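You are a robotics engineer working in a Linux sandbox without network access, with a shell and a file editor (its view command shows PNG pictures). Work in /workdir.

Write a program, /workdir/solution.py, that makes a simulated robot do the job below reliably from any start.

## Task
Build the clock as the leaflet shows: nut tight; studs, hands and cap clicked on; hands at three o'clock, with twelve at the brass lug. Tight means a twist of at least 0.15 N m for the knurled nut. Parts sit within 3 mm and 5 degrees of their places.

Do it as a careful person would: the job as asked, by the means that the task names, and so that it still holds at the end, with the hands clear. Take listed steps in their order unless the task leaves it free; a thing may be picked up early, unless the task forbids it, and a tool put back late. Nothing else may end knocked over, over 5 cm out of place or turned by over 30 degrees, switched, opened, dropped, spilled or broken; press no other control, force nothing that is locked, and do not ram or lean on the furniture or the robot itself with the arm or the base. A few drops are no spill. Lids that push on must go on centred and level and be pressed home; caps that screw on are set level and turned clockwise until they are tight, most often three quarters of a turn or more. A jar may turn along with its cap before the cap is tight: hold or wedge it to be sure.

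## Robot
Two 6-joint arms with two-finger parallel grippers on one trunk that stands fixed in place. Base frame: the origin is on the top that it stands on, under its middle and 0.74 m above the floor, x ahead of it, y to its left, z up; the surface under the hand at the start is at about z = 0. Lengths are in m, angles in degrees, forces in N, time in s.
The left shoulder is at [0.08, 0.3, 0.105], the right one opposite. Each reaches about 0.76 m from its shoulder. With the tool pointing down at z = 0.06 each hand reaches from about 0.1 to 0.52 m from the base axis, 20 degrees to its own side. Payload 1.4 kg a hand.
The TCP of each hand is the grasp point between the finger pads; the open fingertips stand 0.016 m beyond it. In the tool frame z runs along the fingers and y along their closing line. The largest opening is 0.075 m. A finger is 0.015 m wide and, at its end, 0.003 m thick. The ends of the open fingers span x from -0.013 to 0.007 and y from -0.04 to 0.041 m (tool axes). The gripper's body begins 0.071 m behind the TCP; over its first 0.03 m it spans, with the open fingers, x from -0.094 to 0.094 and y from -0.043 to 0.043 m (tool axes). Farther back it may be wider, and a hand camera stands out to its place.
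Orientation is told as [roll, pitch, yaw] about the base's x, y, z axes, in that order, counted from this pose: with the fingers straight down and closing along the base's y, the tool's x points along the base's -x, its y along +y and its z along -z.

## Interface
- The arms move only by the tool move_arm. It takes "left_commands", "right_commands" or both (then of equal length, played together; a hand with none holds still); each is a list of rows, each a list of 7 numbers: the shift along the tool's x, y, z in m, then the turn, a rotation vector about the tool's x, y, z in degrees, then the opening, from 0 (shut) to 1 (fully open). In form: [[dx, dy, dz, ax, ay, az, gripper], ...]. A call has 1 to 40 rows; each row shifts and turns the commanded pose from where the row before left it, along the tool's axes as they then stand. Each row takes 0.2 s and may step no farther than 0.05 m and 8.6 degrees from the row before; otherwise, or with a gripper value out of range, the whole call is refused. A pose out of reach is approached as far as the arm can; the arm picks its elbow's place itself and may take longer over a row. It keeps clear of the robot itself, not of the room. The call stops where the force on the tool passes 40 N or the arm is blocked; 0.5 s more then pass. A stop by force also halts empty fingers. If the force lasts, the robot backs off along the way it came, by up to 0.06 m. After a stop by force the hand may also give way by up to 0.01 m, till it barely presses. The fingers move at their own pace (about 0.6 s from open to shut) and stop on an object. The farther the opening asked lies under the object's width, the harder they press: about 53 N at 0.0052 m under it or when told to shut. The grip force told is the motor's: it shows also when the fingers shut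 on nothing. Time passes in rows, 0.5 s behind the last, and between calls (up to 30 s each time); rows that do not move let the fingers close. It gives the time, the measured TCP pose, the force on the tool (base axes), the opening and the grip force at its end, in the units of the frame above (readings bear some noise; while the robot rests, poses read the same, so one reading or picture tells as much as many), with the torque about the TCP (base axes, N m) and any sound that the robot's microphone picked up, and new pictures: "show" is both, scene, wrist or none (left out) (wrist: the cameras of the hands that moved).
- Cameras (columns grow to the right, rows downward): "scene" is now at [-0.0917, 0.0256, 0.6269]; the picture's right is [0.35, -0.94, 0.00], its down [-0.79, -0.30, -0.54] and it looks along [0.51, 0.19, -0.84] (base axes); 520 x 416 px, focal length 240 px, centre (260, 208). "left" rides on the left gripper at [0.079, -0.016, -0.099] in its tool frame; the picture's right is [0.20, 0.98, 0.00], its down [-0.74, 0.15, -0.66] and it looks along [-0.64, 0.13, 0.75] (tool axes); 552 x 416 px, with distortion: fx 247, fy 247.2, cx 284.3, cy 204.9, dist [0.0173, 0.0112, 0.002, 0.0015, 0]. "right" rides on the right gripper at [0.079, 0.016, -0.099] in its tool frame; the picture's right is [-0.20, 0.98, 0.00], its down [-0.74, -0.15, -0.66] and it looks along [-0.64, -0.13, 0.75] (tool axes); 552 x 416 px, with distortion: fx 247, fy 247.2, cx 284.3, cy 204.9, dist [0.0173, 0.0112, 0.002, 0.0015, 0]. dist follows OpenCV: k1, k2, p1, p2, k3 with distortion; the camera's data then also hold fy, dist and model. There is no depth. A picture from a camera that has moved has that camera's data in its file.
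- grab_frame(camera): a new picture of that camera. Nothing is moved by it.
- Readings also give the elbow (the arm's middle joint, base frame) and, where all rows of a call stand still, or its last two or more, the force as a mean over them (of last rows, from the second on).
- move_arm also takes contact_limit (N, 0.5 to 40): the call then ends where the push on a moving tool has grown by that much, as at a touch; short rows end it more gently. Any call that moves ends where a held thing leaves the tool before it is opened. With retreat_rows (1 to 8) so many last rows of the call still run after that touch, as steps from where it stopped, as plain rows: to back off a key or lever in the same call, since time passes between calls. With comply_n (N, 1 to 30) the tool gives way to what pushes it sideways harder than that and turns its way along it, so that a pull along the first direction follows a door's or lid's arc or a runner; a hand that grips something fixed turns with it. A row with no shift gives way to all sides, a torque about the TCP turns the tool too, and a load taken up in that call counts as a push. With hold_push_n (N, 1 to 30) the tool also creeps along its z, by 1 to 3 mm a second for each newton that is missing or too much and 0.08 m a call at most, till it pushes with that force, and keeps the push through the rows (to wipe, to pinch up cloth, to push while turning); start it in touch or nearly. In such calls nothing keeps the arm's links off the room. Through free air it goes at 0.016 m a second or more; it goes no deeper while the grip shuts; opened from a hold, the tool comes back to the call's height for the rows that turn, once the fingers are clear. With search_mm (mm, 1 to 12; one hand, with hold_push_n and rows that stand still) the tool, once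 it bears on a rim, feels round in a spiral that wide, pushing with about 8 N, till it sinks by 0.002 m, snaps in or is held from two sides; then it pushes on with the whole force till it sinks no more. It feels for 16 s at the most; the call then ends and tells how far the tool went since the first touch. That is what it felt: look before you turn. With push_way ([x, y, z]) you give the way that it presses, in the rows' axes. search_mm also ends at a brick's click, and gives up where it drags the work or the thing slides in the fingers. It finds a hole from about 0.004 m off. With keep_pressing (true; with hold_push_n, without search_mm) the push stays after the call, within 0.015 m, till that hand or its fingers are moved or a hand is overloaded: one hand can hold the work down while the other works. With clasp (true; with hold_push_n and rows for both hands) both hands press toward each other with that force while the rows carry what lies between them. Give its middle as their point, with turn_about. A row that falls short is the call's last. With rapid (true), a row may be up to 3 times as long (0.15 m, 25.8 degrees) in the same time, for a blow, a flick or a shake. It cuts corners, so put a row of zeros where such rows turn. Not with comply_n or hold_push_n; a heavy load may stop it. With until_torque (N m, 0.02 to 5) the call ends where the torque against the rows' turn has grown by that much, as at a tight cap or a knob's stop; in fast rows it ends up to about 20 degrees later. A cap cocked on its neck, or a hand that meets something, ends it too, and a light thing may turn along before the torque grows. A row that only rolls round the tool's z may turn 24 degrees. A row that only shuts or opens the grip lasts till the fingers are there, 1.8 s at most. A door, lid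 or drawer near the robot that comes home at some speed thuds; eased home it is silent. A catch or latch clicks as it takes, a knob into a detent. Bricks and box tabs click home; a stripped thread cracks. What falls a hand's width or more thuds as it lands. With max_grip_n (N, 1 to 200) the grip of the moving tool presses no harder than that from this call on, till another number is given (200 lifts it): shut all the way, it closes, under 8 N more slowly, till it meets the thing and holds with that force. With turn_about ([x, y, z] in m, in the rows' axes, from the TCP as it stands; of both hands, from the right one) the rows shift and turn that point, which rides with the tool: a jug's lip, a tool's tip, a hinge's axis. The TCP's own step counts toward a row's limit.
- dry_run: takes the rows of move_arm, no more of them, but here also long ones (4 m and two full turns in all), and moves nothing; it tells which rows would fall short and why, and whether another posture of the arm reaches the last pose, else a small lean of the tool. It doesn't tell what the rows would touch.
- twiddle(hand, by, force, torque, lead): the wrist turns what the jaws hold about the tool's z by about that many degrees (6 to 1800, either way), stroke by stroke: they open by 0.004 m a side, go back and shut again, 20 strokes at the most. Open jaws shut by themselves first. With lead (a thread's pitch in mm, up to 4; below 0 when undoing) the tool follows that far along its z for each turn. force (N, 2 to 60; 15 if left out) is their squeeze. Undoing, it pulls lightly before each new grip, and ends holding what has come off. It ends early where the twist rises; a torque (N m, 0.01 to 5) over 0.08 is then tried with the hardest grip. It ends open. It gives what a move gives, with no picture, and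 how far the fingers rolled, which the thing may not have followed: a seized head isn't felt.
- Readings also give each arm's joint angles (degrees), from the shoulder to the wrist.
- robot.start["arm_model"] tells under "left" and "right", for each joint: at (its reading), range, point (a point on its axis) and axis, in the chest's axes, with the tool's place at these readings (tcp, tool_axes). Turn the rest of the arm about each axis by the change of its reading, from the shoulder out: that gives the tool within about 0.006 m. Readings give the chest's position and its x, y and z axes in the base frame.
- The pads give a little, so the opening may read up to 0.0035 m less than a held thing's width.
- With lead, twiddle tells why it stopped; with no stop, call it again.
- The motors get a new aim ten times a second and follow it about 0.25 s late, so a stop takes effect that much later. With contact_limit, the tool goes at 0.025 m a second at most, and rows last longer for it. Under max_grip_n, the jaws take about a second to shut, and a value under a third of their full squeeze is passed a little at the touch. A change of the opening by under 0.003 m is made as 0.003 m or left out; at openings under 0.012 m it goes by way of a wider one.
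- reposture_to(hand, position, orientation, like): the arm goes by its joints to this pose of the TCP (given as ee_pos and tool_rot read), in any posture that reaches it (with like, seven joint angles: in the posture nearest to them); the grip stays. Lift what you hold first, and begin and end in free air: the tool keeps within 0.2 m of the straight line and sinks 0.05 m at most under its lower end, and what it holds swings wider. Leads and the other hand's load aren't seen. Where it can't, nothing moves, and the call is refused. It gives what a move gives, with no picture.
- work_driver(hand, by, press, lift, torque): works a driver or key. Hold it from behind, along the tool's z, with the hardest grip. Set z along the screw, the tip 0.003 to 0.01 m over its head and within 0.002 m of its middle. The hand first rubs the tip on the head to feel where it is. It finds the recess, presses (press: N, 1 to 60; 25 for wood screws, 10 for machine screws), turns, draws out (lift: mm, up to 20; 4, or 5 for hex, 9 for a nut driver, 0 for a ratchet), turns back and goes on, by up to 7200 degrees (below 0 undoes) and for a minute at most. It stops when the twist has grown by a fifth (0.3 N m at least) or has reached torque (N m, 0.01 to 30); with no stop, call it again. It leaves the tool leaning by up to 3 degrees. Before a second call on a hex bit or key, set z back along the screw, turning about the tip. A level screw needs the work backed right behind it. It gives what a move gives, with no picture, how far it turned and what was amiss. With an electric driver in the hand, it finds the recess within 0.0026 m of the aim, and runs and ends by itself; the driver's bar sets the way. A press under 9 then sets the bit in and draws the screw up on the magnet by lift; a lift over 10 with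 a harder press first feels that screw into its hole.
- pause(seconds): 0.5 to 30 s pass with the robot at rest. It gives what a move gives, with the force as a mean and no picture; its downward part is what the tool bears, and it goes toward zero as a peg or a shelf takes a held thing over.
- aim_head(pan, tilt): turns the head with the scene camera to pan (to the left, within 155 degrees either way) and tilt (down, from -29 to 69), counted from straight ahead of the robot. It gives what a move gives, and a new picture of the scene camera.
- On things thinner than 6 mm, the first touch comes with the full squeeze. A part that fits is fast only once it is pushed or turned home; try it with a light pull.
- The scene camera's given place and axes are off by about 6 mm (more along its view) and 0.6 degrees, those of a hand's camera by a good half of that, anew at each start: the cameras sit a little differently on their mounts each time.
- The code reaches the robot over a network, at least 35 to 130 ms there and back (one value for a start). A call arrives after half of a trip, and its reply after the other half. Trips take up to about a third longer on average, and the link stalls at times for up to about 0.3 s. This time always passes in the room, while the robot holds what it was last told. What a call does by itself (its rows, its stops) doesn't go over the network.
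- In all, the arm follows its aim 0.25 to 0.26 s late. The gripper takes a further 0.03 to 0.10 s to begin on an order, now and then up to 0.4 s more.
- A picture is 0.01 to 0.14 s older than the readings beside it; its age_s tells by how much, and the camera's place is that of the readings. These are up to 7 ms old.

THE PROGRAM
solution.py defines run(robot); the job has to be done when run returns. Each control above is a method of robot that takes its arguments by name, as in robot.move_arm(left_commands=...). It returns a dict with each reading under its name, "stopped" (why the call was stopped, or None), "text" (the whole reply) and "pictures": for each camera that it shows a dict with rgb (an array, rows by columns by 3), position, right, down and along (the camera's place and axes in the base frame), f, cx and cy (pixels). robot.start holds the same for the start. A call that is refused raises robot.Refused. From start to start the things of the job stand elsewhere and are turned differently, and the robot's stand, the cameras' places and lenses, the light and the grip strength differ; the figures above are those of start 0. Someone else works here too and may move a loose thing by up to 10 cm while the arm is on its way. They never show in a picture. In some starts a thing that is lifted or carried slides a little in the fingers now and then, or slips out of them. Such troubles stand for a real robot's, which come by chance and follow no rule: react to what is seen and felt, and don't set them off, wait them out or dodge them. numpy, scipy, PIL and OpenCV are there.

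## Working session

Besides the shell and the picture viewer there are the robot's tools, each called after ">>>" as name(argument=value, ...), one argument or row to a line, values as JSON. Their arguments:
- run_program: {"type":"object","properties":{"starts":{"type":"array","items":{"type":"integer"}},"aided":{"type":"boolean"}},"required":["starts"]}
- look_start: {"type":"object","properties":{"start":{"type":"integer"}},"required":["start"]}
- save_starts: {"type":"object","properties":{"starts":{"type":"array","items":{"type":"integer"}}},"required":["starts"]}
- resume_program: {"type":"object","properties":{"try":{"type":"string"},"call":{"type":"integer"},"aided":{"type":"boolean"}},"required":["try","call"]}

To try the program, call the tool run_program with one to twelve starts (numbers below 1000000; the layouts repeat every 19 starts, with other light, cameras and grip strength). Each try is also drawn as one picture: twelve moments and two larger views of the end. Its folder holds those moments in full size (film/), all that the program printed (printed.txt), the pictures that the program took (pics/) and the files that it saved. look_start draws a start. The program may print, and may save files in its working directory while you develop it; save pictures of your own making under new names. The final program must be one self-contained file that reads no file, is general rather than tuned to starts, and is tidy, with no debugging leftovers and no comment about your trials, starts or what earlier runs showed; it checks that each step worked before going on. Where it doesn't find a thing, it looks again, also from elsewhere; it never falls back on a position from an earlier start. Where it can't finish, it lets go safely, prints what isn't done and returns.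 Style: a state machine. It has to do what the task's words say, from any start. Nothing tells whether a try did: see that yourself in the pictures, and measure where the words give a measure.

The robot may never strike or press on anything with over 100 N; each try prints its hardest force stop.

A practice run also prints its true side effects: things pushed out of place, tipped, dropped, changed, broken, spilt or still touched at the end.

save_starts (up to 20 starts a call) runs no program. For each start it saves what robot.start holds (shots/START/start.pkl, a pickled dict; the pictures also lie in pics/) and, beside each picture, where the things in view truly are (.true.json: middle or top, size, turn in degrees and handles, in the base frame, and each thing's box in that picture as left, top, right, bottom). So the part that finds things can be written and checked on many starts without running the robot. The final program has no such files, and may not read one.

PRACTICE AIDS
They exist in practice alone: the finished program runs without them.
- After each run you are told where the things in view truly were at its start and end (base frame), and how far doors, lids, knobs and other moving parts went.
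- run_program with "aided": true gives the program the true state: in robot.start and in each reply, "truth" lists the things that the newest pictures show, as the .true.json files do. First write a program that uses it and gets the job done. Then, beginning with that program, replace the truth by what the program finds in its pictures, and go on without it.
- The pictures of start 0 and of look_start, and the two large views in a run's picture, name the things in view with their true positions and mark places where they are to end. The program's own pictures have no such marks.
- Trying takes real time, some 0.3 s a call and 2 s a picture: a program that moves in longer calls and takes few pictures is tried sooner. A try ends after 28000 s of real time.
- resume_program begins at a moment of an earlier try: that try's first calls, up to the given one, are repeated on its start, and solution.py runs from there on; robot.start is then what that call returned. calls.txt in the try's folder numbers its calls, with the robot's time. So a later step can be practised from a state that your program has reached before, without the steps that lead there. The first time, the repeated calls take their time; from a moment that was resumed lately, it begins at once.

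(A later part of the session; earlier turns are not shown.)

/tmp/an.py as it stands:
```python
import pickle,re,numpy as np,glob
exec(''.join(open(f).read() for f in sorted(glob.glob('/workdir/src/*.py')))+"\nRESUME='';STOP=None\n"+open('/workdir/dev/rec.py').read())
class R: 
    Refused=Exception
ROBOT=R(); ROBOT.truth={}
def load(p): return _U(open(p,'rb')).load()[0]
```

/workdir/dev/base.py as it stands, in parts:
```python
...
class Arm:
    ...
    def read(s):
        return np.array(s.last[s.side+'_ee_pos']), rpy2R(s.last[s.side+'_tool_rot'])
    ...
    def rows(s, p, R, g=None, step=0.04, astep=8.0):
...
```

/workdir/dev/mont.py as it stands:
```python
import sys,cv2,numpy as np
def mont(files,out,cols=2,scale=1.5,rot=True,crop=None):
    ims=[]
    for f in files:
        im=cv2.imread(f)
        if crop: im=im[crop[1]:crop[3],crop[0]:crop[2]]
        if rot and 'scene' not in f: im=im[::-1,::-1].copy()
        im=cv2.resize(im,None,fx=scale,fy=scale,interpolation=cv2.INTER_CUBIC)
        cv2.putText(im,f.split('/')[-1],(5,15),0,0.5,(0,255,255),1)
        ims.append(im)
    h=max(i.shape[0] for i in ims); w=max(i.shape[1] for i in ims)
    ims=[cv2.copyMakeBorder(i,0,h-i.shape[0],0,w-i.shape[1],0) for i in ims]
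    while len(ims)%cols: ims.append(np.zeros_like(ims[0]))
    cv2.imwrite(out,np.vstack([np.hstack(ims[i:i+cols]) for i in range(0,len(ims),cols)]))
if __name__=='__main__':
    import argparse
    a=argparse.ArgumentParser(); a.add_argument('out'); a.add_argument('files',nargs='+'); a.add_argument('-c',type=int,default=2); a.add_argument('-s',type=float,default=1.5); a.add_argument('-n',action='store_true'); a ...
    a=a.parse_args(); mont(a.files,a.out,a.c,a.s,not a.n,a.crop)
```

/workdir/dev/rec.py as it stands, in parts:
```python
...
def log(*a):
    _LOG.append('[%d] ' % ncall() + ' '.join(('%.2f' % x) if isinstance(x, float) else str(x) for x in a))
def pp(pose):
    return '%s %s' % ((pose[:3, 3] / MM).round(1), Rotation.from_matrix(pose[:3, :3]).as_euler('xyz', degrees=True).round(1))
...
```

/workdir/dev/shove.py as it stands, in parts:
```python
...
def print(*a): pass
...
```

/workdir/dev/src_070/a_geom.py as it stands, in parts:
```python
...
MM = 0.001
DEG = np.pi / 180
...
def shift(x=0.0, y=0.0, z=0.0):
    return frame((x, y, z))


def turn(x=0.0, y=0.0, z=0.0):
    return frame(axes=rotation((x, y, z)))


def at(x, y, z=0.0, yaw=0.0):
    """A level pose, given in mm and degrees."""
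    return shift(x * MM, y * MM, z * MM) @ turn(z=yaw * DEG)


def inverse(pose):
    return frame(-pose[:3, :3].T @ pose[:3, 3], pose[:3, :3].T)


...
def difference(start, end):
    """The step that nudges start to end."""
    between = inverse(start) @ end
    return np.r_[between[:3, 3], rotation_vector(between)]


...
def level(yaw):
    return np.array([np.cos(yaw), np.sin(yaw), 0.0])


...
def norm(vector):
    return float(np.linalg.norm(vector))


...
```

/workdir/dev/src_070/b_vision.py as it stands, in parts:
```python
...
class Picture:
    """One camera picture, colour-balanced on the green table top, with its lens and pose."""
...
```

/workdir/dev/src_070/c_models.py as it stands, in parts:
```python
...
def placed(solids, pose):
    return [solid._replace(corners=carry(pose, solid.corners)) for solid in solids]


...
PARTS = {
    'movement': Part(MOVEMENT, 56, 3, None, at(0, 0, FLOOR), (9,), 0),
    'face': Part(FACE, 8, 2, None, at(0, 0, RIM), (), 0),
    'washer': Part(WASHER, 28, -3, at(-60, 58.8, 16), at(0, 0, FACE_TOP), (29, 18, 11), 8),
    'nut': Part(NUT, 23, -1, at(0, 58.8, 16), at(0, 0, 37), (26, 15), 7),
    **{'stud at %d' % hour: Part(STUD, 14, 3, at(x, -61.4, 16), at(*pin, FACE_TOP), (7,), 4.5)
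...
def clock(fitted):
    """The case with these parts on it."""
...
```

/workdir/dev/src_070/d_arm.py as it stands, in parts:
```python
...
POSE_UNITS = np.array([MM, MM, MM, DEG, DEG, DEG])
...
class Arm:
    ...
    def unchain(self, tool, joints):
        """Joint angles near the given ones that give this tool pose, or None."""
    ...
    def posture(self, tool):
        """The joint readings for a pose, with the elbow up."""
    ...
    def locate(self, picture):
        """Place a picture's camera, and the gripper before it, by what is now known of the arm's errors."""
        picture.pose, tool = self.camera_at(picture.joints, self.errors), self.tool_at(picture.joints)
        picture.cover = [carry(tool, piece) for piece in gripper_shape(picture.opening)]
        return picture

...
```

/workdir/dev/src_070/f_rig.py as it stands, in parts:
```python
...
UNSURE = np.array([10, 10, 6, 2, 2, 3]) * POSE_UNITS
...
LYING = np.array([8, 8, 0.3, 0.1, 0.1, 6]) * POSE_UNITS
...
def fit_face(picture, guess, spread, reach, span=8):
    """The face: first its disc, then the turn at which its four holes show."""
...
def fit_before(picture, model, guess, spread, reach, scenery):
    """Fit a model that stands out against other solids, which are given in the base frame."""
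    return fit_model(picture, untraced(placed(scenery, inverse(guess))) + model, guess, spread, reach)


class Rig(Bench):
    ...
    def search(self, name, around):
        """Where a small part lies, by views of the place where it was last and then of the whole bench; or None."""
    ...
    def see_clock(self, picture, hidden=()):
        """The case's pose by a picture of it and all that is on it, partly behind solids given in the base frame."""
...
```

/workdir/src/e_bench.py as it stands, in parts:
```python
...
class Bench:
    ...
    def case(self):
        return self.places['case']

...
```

```bash
cd /workdir && cat > solution.py <<'EOF'
def run(robot):
    r = robot.pause(seconds=0.5)
    print({k: r[k] for k in ('right_ee_pos', 'right_tool_rot', 'right_force', 'right_ft_torque', 'right_opening', 'right_finger_force')})
    for t in robot.grab_frame(camera='left').get('truth', []):
        if t['name'] in ('poured clock face', 'clock movement', 'clock case'):
            print(t['name'], t['centre'], t['yaw'], t['tilt'], t['foot_top_z'])
EOF
cat > /tmp/p5.py <<'EOF'
exec(open('/tmp/an.py').read())
import json
job=load('runs/071_start153/ck_111_LAY_FACE.pkl'); rig=job.rig; arm=rig.left
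guess=rig.case@at(2,2,90)@turn(-7*DEG,5*DEG,0)
for n,h in ((121,90),(125,71),(128,65),(137,62),(145,60)):
    d=json.load(open('runs/070_start153/pics/%d_left.json'%n)); d['rgb']=cv2.imread('runs/070_start153/pics/%d_left.png'%n)[...,::-1].copy()
    pic=Picture(d); tool=pic.pose@inverse(arm.mount)
    pic.joints=arm.unchain(tool,arm.posture(tool)); pic.opening=0.0749; arm.locate(pic)
    guess[2,3]=h*MM
    fit=fit_face(pic,guess,UNSURE,30); guess=fit.pose.copy()
    print(n,'%.2f'%fit.quality,pp(inverse(rig.case)@fit.pose))
EOF
python /tmp/p5.py; P=runs/070_start153/pics; Q=runs/071_start153/pics; ls $Q/*left.png | tail -7; python dev/mont.py /tmp/m.png $P/125_left.png $P/128_left.png $P/137_left.png $P/145_left.png $(ls $Q/*left.png | tail -5 | head -4) -c 4 -s 6 --crop 245 135 305 195
```

```text
121 0.90 [ 3.4  5.8 90.8] [-6.8  4.8  0.1]
125 0.88 [ 1.9 -0.1 72.6] [-6.7  5.7 -0.3]
128 0.89 [-0.8  1.1 66.4] [-6.8  5.6 -0.2]
137 0.89 [ 0.4  1.6 65.8] [-5.9  5.6 -0.2]
145 0.88 [ 1.3  2.3 65.7] [-5.1  5.1 -0.2]
runs/071_start153/pics/124_left.png
runs/071_start153/pics/139_left.png
runs/071_start153/pics/149_left.png
runs/071_start153/pics/157_left.png
runs/071_start153/pics/161_left.png
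runs/071_start153/pics/166_left.png
runs/071_start153/pics/174_left.png
```

>>> resume_program(
  try="070_start153",
  call=122,
  aided=true,
)

```text
start 153: the program ran to its end; ended at 221 s after 2 calls; force stops 0; side effects: clock face is still touched; picture: runs/072_start153/film.png
truly, at the start (base frame, m): clock movement middle [0.462, -0.032, 0.027], turned 131.0 degrees; poured clock face middle [0.325, 0.348, 0.034], turned -82.0 degrees; washer middle [0.358, 0.006, 0.018], turned -83.0 degrees; knurled nut middle [0.365, -0.054, 0.019], turned -83.0 degrees; hour hand middle [0.319, -0.006, 0.019], turned -83.0 degrees; minute hand middle [0.289, -0.093, 0.019], turned 7.0 degrees; centre cap middle [0.372, -0.113, 0.021], turned -83.0 degrees; drying puck middle [0.325, 0.348, 0.015], turned -102.0 degrees; clock case middle [0.357, 0.15, 0.021], turned -90.0 degrees; long frame rail middle [0.332, 0.505, 0.011], turned 0.0 degrees; peg board middle [0.307, -0.06, 0.01], turned -83.0 degrees; short frame rail middle [0.332, 0.554, 0.011], turned 0.0 degrees; clock leaflet middle [0.676, 0.197, 0.133], turned -91.0 degrees; long frame rail middle [0.332, 0.603, 0.011], turned 0.0 degrees; short frame rail middle [0.332, 0.652, 0.011], turned 0.0 degrees
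truly, at the end (base frame, m): clock movement middle [0.334, 0.15, 0.041], turned -90.0 degrees; poured clock face middle [0.337, 0.154, 0.071], turned -90.0 degrees; washer middle [0.358, 0.006, 0.018], turned -83.0 degrees; knurled nut middle [0.365, -0.054, 0.019], turned -83.0 degrees; hour hand middle [0.319, -0.006, 0.019], turned -83.0 degrees; minute hand middle [0.289, -0.093, 0.019], turned 7.0 degrees; centre cap middle [0.372, -0.113, 0.021], turned -83.0 degrees; clock case middle [0.357, 0.15, 0.021], turned -90.0 degrees; peg board middle [0.307, -0.06, 0.01], turned -83.0 degrees; drying puck middle [0.324, 0.347, 0.015], turned -103.0 degrees; long frame rail middle [0.332, 0.505, 0.011], turned 0.0 degrees; clock leaflet middle [0.676, 0.197, 0.133], turned -91.0 degrees; short frame rail middle [0.332, 0.554, 0.011], turned 0.0 degrees
{'right_ee_pos': [0.291, 0.0879, 0.0744], 'right_tool_rot': [-82.3, -4.1, 139.6], 'right_force': [0.5, 0.7, 2.3], 'right_ft_torque': [0.1, -0.13, 0.02], 'right_opening': 0.0079, 'right_finger_force': 60.1}
clock movement [0.334, 0.15, 0.041] -90.0 8 [0.01, 0.072]
poured clock face [0.337, 0.154, 0.071] -90.0 6 [0.053, 0.088]
clock case [0.357, 0.15, 0.021] -90.0 0 [0.0, 0.041]
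```

View /tmp/m.png

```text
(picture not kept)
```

```bash
cd /workdir && cp dev/final_070.py solution.py
```

```text
(no output)
```

```bash
cd /workdir && sed -n 60,88p runs/070_start153/calls.txt | tr '\n' ';'; echo; sed -n '/===== SET_ON movement/,/===== FIND face/p' runs/071_start153/log.txt | cut -c1-200; P=runs/070_start153/pics; Q=runs/071_start153/pics; ls $Q | tr '\n' ' ' | cut -c 200-520; python dev/mont.py /tmp/m.png $P/094_left.png $P/104_left.png $P/106_left.png -c 3 -s 1.05
```

```text
60 134.7 s move_arm;61 135.5 s move_arm;62 136.3 s move_arm;63 137.1 s move_arm;64 137.2 s grab_frame;65 139.8 s move_arm;66 141.0 s move_arm;67 141.1 s grab_frame;68 142.4 s move_arm;69 147.8 s move_arm;70 147.9 s grab_frame;71 149.1 s move_arm;72 150.4 s move_arm;73 151.2 s move_arm;74 152.1 s move_arm;75 152.1 s grab_frame;76 153.4 s move_arm;77 154.8 s move_arm;78 155.6 s move_arm;79 156.8 s move_arm;80 157.6 s move_arm;81 159.0 s move_arm;82 160.0 s move_arm;83 161.0 s move_arm;84 161.1 s grab_frame;85 164.1 s move_arm;86 164.2 s grab_frame;87 174.9 s move_arm;88 182.6 s move_arm;
[72] ===== SET_ON movement t=143
[72] travel left via 0 room 0.00 height 61.84
[74] clock 0.79 [-0.64  0.83 -0.39  0.15  0.14  0.16] T<[357. 150.  21.] -90.0 0 [ 0. 41.]>
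[74] in hand 0.75 0.92 395 [-0.63  0.02  1.7   0.24  0.28 -0.  ] T<[332. 148.  63.] -90.0 0 [36. 90.]>
[74]   SLID
[74] mark left case 0.79 [-0.64  0.83 -0.39  0.15  0.14  0.16]
[74]    taken True [337.6 151.6   0. ] [ 0.   0.  -0.4] T<[357. 150.  21.] -90.0 0 [ 0. 41.]>
[76]   peck 9 h -0.79 at [-0.41 -0.78] [-0.1, 0.3, 2.4]
[77] clock 0.81 [ 0.14 -0.01 -0.61  0.08  0.13 -0.05] T<[357. 150.  21.] -90.0 0 [ 0. 41.]>
[77] in hand 0.91 0.92 395 [-0.04 -0.04  0.12  0.1   0.28  0.08] T<[332. 149.  46.] -90.0 0 [19. 73.]>
[77]   caught [-0.6  -0.72] spot [0. 0.] miss [-0.41 -0.78] aim [0. 0.]
[79]   peck 9 h -1.12 at [ 1.29 -0.83] [1.0, -0.3, 3.0]
[80]   peck 9 h -1.23 at [ 0.66 -2.  ] [0.1, 1.4, 4.1]
[81]   peck 9 h -1.21 at [ 0.69 -1.42] [0.6, -0.7, 6.5]
[82] clock 0.80 [-0.04 -0.2  -0.74  0.14  0.12 -0.12] T<[357. 150.  21.] -90.0 0 [ 0. 41.]>
[82] in hand 0.86 0.86 395 [-0.04 -0.02  0.06  0.18  0.16  0.05] T<[333. 149.  46.] -90.0 0 [19. 72.]>
[82]   caught [ 0.78 -1.19] spot [0. 0.] miss [ 0.69 -1.42] aim [0.29 0.54]
[84]   peck 9 h -1.22 at [ 0.27 -1.08] [0.8, -1.1, 2.8]
[85]   peck 9 h -1.21 at [ 0.5  -0.81] [1.2, -0.9, 3.8]
[86]   peck 9 h -1.41 at [ 0.3  -1.21] [1.9, 0.1, 5.6]
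[87] clock 0.82 [ 0.01 -0.33 -0.8   0.11  0.09 -0.16] T<[357. 150.  21.] -90.0 0 [ 0. 41.]>
[87] in hand 0.89 0.90 392 [-0.04  0.01  0.06  0.13  0.32  0.  ] T<[333. 149.  46.] -90.0 0 [19. 72.]>
[87]   caught [ 0.3  -0.97] spot [0. 0.] miss [ 0.3  -1.21] aim [-0.02  1.18]
[89]   peck 9 h -1.10 at [-0.66 -0.17] [0.8, -0.4, 3.8]
[90]   peck 9 h -1.30 at [-0.86 -0.58] [1.9, -0.8, 6.7]
[91]   peck 9 h -1.41 at [-0.39  0.33] [1.6, -0.9, 5.9]
[92] clock 0.81 [ 0.43  0.36 -0.83  0.11  0.16 -0.05] T<[357. 150.  21.] -90.0 0 [ 0. 41.]>
[92] in hand 0.89 0.90 393 [-0.06  0.01  0.06  0.09  0.4   0.14] T<[332. 150.  46.] -90.0 0 [19. 72.]>
[92]   caught [-0.82 -0.23] spot [0.17 0.23] miss [-0.57  0.11] aim [-0.16  1.73]
[94]   peck 9 h -3.03 at [ 0.64 -0.23] [-0.6, 0.6, -1.0]
[94] ===== LET_GO movement t=167
[95]   seated -1.17
[98] ===== INSPECT movement t=172
[100] clock 0.82 [-1.   -0.63 -0.63  0.18  0.22 -0.23] T<[357. 150.  21.] -90.0 0 [ 0. 41.]>
[100] inspect movement 0.87 0.72 [-0.05 -0.4  -0.09 -0.01  0.02  0.12] T<[333. 150.  37.] -90.0 0 [10. 63.]>
[100] ===== CHOOSE movement t=173
[100] ===== FIND face t=173
left.json 014_left.png 018_right.json 018_right.png 021_right.json 021_right.png 024_right.json 024_right.png 026_right.json 026_right.png 029_right.json 029_right.png 034_left.json 034_left.png 036_left.json 036_left.png 040_right.json 040_right.png 051_right.json 051_right.png 054_right.json 054_right.png 069_left.jso
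```

View /tmp/m.png

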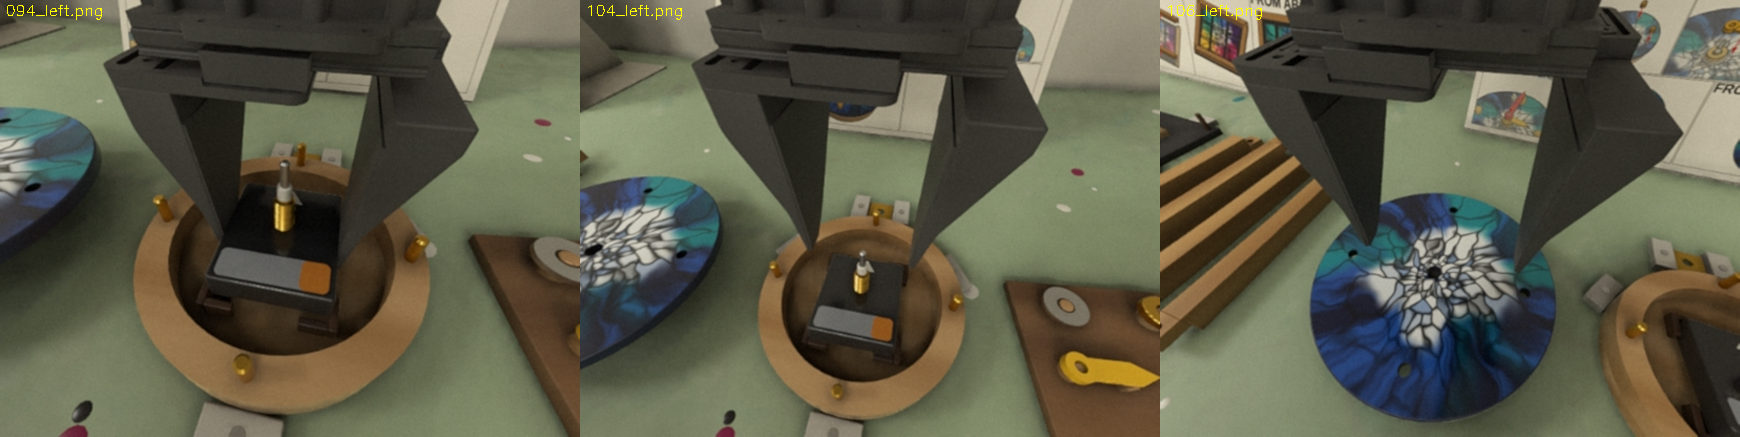

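```bash
cd /workdir && cat > /tmp/p6.py <<'EOF'
exec(open('/tmp/an.py').read())
import json,os,sys
from multiprocessing import Pool
def pic_of(f,arm,opening):
    d=json.load(open(f[:-4]+'.json')); d['rgb']=cv2.imread(f)[...,::-1].copy()
    pic=Picture(d); tool=pic.pose@inverse(arm.mount)
    pic.joints=arm.unchain(tool,arm.posture(tool)); pic.opening=opening; return arm.locate(pic)
def test(rig,pic):
    part=PARTS['movement']
    case=rig.see_clock(pic,placed(part.model,rig.case@part.seat)).pose; seat=case@part.seat; sc=placed(clock([]),case)
    flat=fit_before(pic,part.model,seat,LYING,8,sc)
    out='flat %.2f'%flat.quality
    for yaw in (0,90,180,270):
        g=seat@shift(z=4.5*MM)@turn(*(8*DEG*level(yaw*DEG)))
        f=fit_before(pic,part.model,g,np.array([2,2,2,3,3,2])*POSE_UNITS,8,sc); d=difference(seat,f.pose)/POSE_UNITS
        out+=' | %.2f z%.1f t%.1f'%(f.quality,d[2],norm(d[3:5]))
    return out
def one(d):
    try:
        cks=sorted(glob.glob(d+'/ck_*_INSPECT.pkl'),key=lambda s:int(s.split('_')[-2]))
        job=load(cks[0])
        if job.name!='movement': return None
        n=int(cks[0].split('_')[-2]); rec=pickle.load(open(d+'/rec.pkl','rb'))
        if rec['base']: return None
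        withpic=[i+1 for i,c in enumerate(rec['calls']) if c[2]['pictures']]
        files=sorted(f for f in glob.glob(d+'/pics/*.png') if not os.path.basename(f).startswith('000'))
        files.sort(key=lambda f:int(os.path.basename(f).split('_')[0]))
        k=next(i for i,c in enumerate(withpic) if c>n)
        return d[5:]+' '+test(job.rig,pic_of(files[k],job.rig.left,0.05))
    except Exception as e: return None
if __name__=='__main__':
    job=load('runs/071_start153/ck_98_INSPECT.pkl')
    print('BAD',test(job.rig,pic_of('runs/070_start153/pics/104_left.png',job.rig.left,0.05)))
    ds=[d for d in sorted(glob.glob('runs/0*'))[::-1] if glob.glob(d+'/ck_*_INSPECT.pkl') and os.path.exists(d+'/ck_0_SURVEY.pkl')][:45]
    with Pool(6) as p: r=[x for x in p.map(one,ds) if x]
    print(len(r)); print('\n'.join(r[:14]))
    pickle.dump(r,open('/tmp/p6.pkl','wb'))
EOF
python /tmp/p6.py; python - <<'EOF'
import glob,re,numpy as np
z=[]
for f in glob.glob('/workdir/runs/0[3-7]*/log.txt'):
    L=open(f).read().split('\n')
    for i,l in enumerate(L):
        if re.match(r'\[\d+\] laid',l) and 'face held' in L[i-1]:
            z.append(float(re.findall(r'\[([^\]]*)\]',L[i-1])[2].split()[2]))
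print(len(z),np.sort(z)[:3],np.sort(z)[-6:])
EOF
```

```text
BAD flat 0.60 | 0.84 z4.1 t7.5 | 0.85 z4.1 t7.9 | 0.87 z4.4 t7.8 | 0.48 z5.1 t11.6
45
071_start153 flat 0.87 | 0.84 z-0.0 t1.1 | 0.86 z0.1 t1.6 | 0.83 z0.2 t1.6 | 0.83 z0.0 t1.0
061_start148 flat 0.87 | 0.86 z-0.3 t1.3 | 0.87 z-0.0 t1.6 | 0.85 z0.0 t1.6 | 0.87 z-0.2 t1.2
052_start119 flat 0.88 | 0.87 z-0.1 t1.2 | 0.89 z0.1 t1.7 | 0.87 z0.1 t1.6 | 0.87 z-0.1 t1.2
052_start118 flat 0.85 | 0.80 z0.3 t1.0 | 0.80 z0.6 t2.0 | 0.80 z0.8 t1.7 | 0.79 z0.8 t0.7
052_start116 flat 0.88 | 0.85 z-0.4 t0.8 | 0.89 z-0.4 t1.2 | 0.87 z-0.3 t1.2 | 0.86 z-0.3 t0.8
052_start115 flat 0.88 | 0.84 z-0.2 t0.8 | 0.89 z-0.0 t1.5 | 0.85 z0.2 t1.1 | 0.86 z0.1 t0.5
045_start81 flat 0.90 | 0.87 z-0.6 t1.1 | 0.90 z-0.4 t1.3 | 0.87 z-0.5 t1.4 | 0.88 z-0.6 t1.0
045_start80 flat 0.86 | 0.83 z-0.3 t1.1 | 0.82 z0.2 t2.0 | 0.82 z0.2 t1.9 | 0.82 z-0.1 t1.1
045_start78 flat 0.88 | 0.86 z-0.3 t1.3 | 0.90 z-0.2 t1.7 | 0.85 z-0.0 t1.8 | 0.86 z-0.3 t1.2
045_start75 flat 0.88 | 0.89 z-0.5 t1.4 | 0.89 z-0.3 t1.8 | 0.86 z-0.3 t1.8 | 0.88 z-0.4 t1.3
045_start74 flat 0.87 | 0.85 z-0.1 t1.4 | 0.85 z0.1 t1.9 | 0.84 z0.1 t1.8 | 0.85 z-0.0 t1.2
045_start73 flat 0.89 | 0.88 z-0.6 t1.1 | 0.90 z-0.4 t1.5 | 0.86 z-0.4 t1.6 | 0.88 z-0.5 t1.0
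045_start72 flat 0.87 | 0.86 z-0.7 t0.9 | 0.90 z-0.6 t1.1 | 0.87 z-0.5 t1.2 | 0.85 z-0.7 t0.8
044_start77 flat 0.90 | 0.87 z-0.6 t1.2 | 0.90 z-0.5 t1.5 | 0.84 z-0.4 t1.5 | 0.85 z-0.6 t1.2
78 [53.5 54.3 54.4] [56.9 57.  57.  57.1 57.3 57.5]
```

```bash
cd /workdir && python - <<'EOF'
import pickle,re,numpy as np
r=pickle.load(open('/tmp/p6.pkl','rb')); rows=[]
for x in r:
    flat=float(re.search(r'flat ([\d.]+)',x).group(1)); fits=[tuple(map(float,m)) for m in re.findall(r'\| ([\d.]+) z(-?[\d.]+) t([\d.]+)',x)]
    b=max(fits); rows.append((flat,b[0]-flat,b[1],b[2]))
a=np.array(rows); print('min',a.min(0),'max',a.max(0))
EOF
grep -n "OUTLINES" -A12 src/c_survey.py | head -30; grep -n "def find_outline" -A32 src/c_survey.py
```

```text
min [ 0.83 -0.05 -0.7   1.1 ] max [0.91 0.03 0.8  2.1 ]
61:OUTLINES = {'case': ('brown', ring(73), 20, [0]),
62-            'board': ('brown', BOARD_OUTLINE, BOARD_TOP, np.arange(-180, 0, 3) * DEG),
63-            'face': ('blue', ring(85), 36, [0]),
64-            'movement': ('black', oblong(-33, 33, -30, 30), 10, np.arange(0, 90, 15) * DEG),
65-            'leaflet': ('white', oblong(0, 30, -215, 215), 0, np.arange(-30, 31, 2) * DEG)}
19:def find_outline(picture, kind, outline, height, headings=(0,), area=(0, 0.66, -0.42, 0.48), cell=3 * MM):
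20-    """Scores and poses at which an outline (mm) at this height is filled and its surroundings are not; best first."""
21-    reach = int(np.abs(outline).max() * 1.42 * MM / cell) + 8
22-    xs, ys = (np.arange(low - reach * cell, high + reach * cell, cell) for low, high in (area[:2], area[2:]))
23-    pixels = picture.project(np.stack(np.meshgrid(xs, ys, [height * MM], indexing='ij'), -1)[:, :, 0])
24-    plan = picture.sample(pixels, colour_mask(picture, kind).astype(np.float32)) * picture.inside(pixels)
25-    scores = []
26-    for yaw in headings:
27-        inner = np.zeros((2 * reach + 1, 2 * reach + 1), np.uint8)
28-        fill(inner, (outline @ rotation((0, 0, yaw))[:2, :2].T * MM / cell)[:, ::-1] + reach, 1)
29-        outer = cv2.dilate(inner, cv2.getStructuringElement(cv2.MORPH_ELLIPSE, (13, 13))) - inner
30-        scores.append(cv2.filter2D(plan, -1, inner / inner.sum() - outer / outer.sum())[reach:-reach, reach:-reach])
31-    best, found = np.max(scores, 0), []
32-    for _ in range(4):
33-        i, j = np.unravel_index(best.argmax(), best.shape)
34-        yaw = headings[np.argmax([score[i, j] for score in scores])]
35-        found.append((float(best[i, j]), shift(xs[i + reach], ys[j + reach]) @ turn(z=yaw)))
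36-        cv2.circle(best, (int(j), int(i)), reach // 2, -1, -1)
37-    return found
38-
39-
40-def coverage(picture, solids, pose):
41-    """How much of what is in view of a model of one paint has that paint's colour."""
42-    mask = np.zeros((picture.height, picture.width), np.uint8)
43-    for solid in placed(solids, pose):
44-        fill(mask, silhouette(picture, solid.corners)[1], 1)
45-    shown = (cv2.erode(mask, np.ones((3, 3), np.uint8)) > 0) & ~cover_mask(picture)
46-    return float(colour_mask(picture, solids[0].paint)[shown].sum() / max(shown.sum(), 30))
47-
48-
49-def find_part(picture, name, ground, around, radius):
50-    """Scores and poses at which a small part may lie on a flat top at this height."""
51-    model = PARTS[name].model
```

```bash
cd /workdir; ls; cmp solution.py dev/final_070.py && echo same; wc -l src/*.py solution.py
```

```text
dev
pics
runs
shots
solution.py
src
start0
same
   108 src/a_geom.py
   219 src/b_vision.py
   165 src/c_models.py
    65 src/c_survey.py
   409 src/d_arm.py
   308 src/e_bench.py
   242 src/f_rig.py
   636 src/g_job.py
  2101 solution.py
  4253 total
```

View /tmp/ends_070.png

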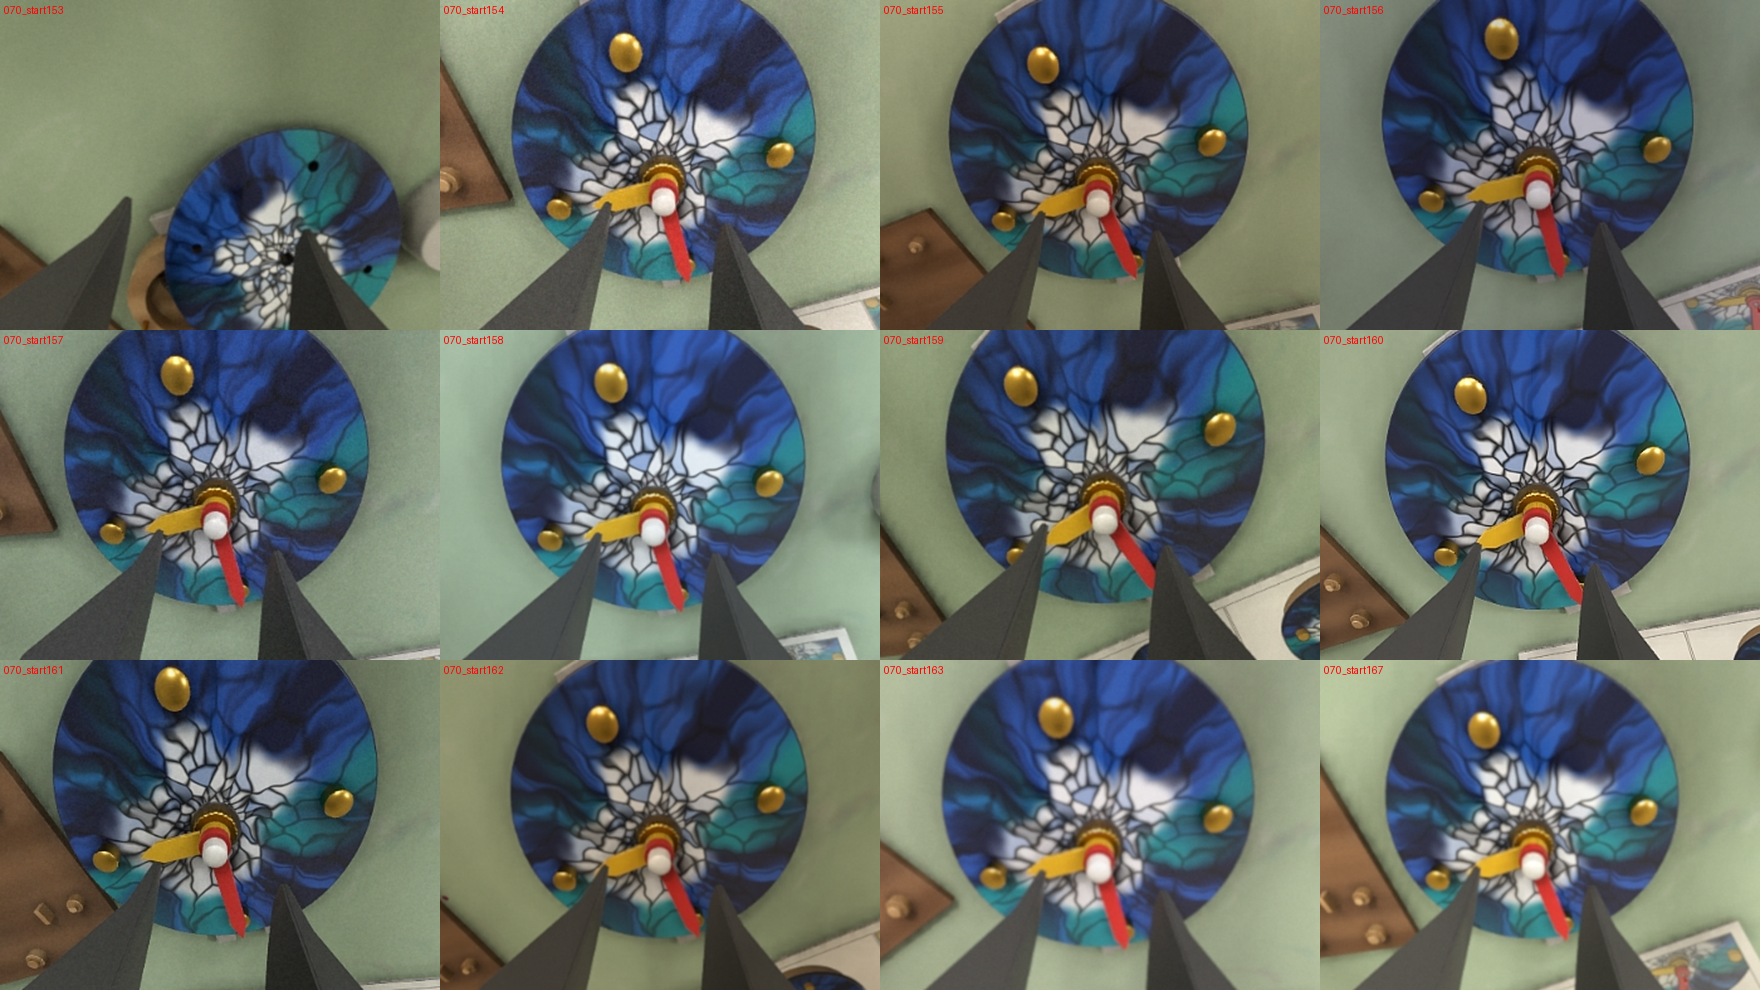

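```bash
cd /workdir; ls runs/070_start159 runs/070_start159/film; ls runs/070_start159/pics | tail -30; cat runs/070_start159/printed.txt
```

```text
runs/070_start159:
calls.txt
film
film.png
pics
printed.txt
solution.py

runs/070_start159/film:
00_0s.png
01_47s.png
02_97s.png
03_147s.png
04_210s.png
05_291s.png
06_450s.png
07_628s.png
08_818s.png
09_956s.png
10_1120s.png
11_1300s.png
849_left.json
849_left.png
855_left.json
855_left.png
859_left.json
859_left.png
868_left.json
868_left.png
871_right.json
871_right.png
879_right.json
879_right.png
884_right.json
884_right.png
887_right.json
887_right.png
899_left.json
899_left.png
904_left.json
904_left.png
911_left.json
911_left.png
914_left.json
914_left.png
917_left.json
917_left.png
923_left.json
923_left.png
933_left.json
933_left.png
Setback: the right hand was stopped in row 6 (right hand): the held thing left the tool.
Setback: the stud at 9 does not come to rest where it should.
The clock is built.
```

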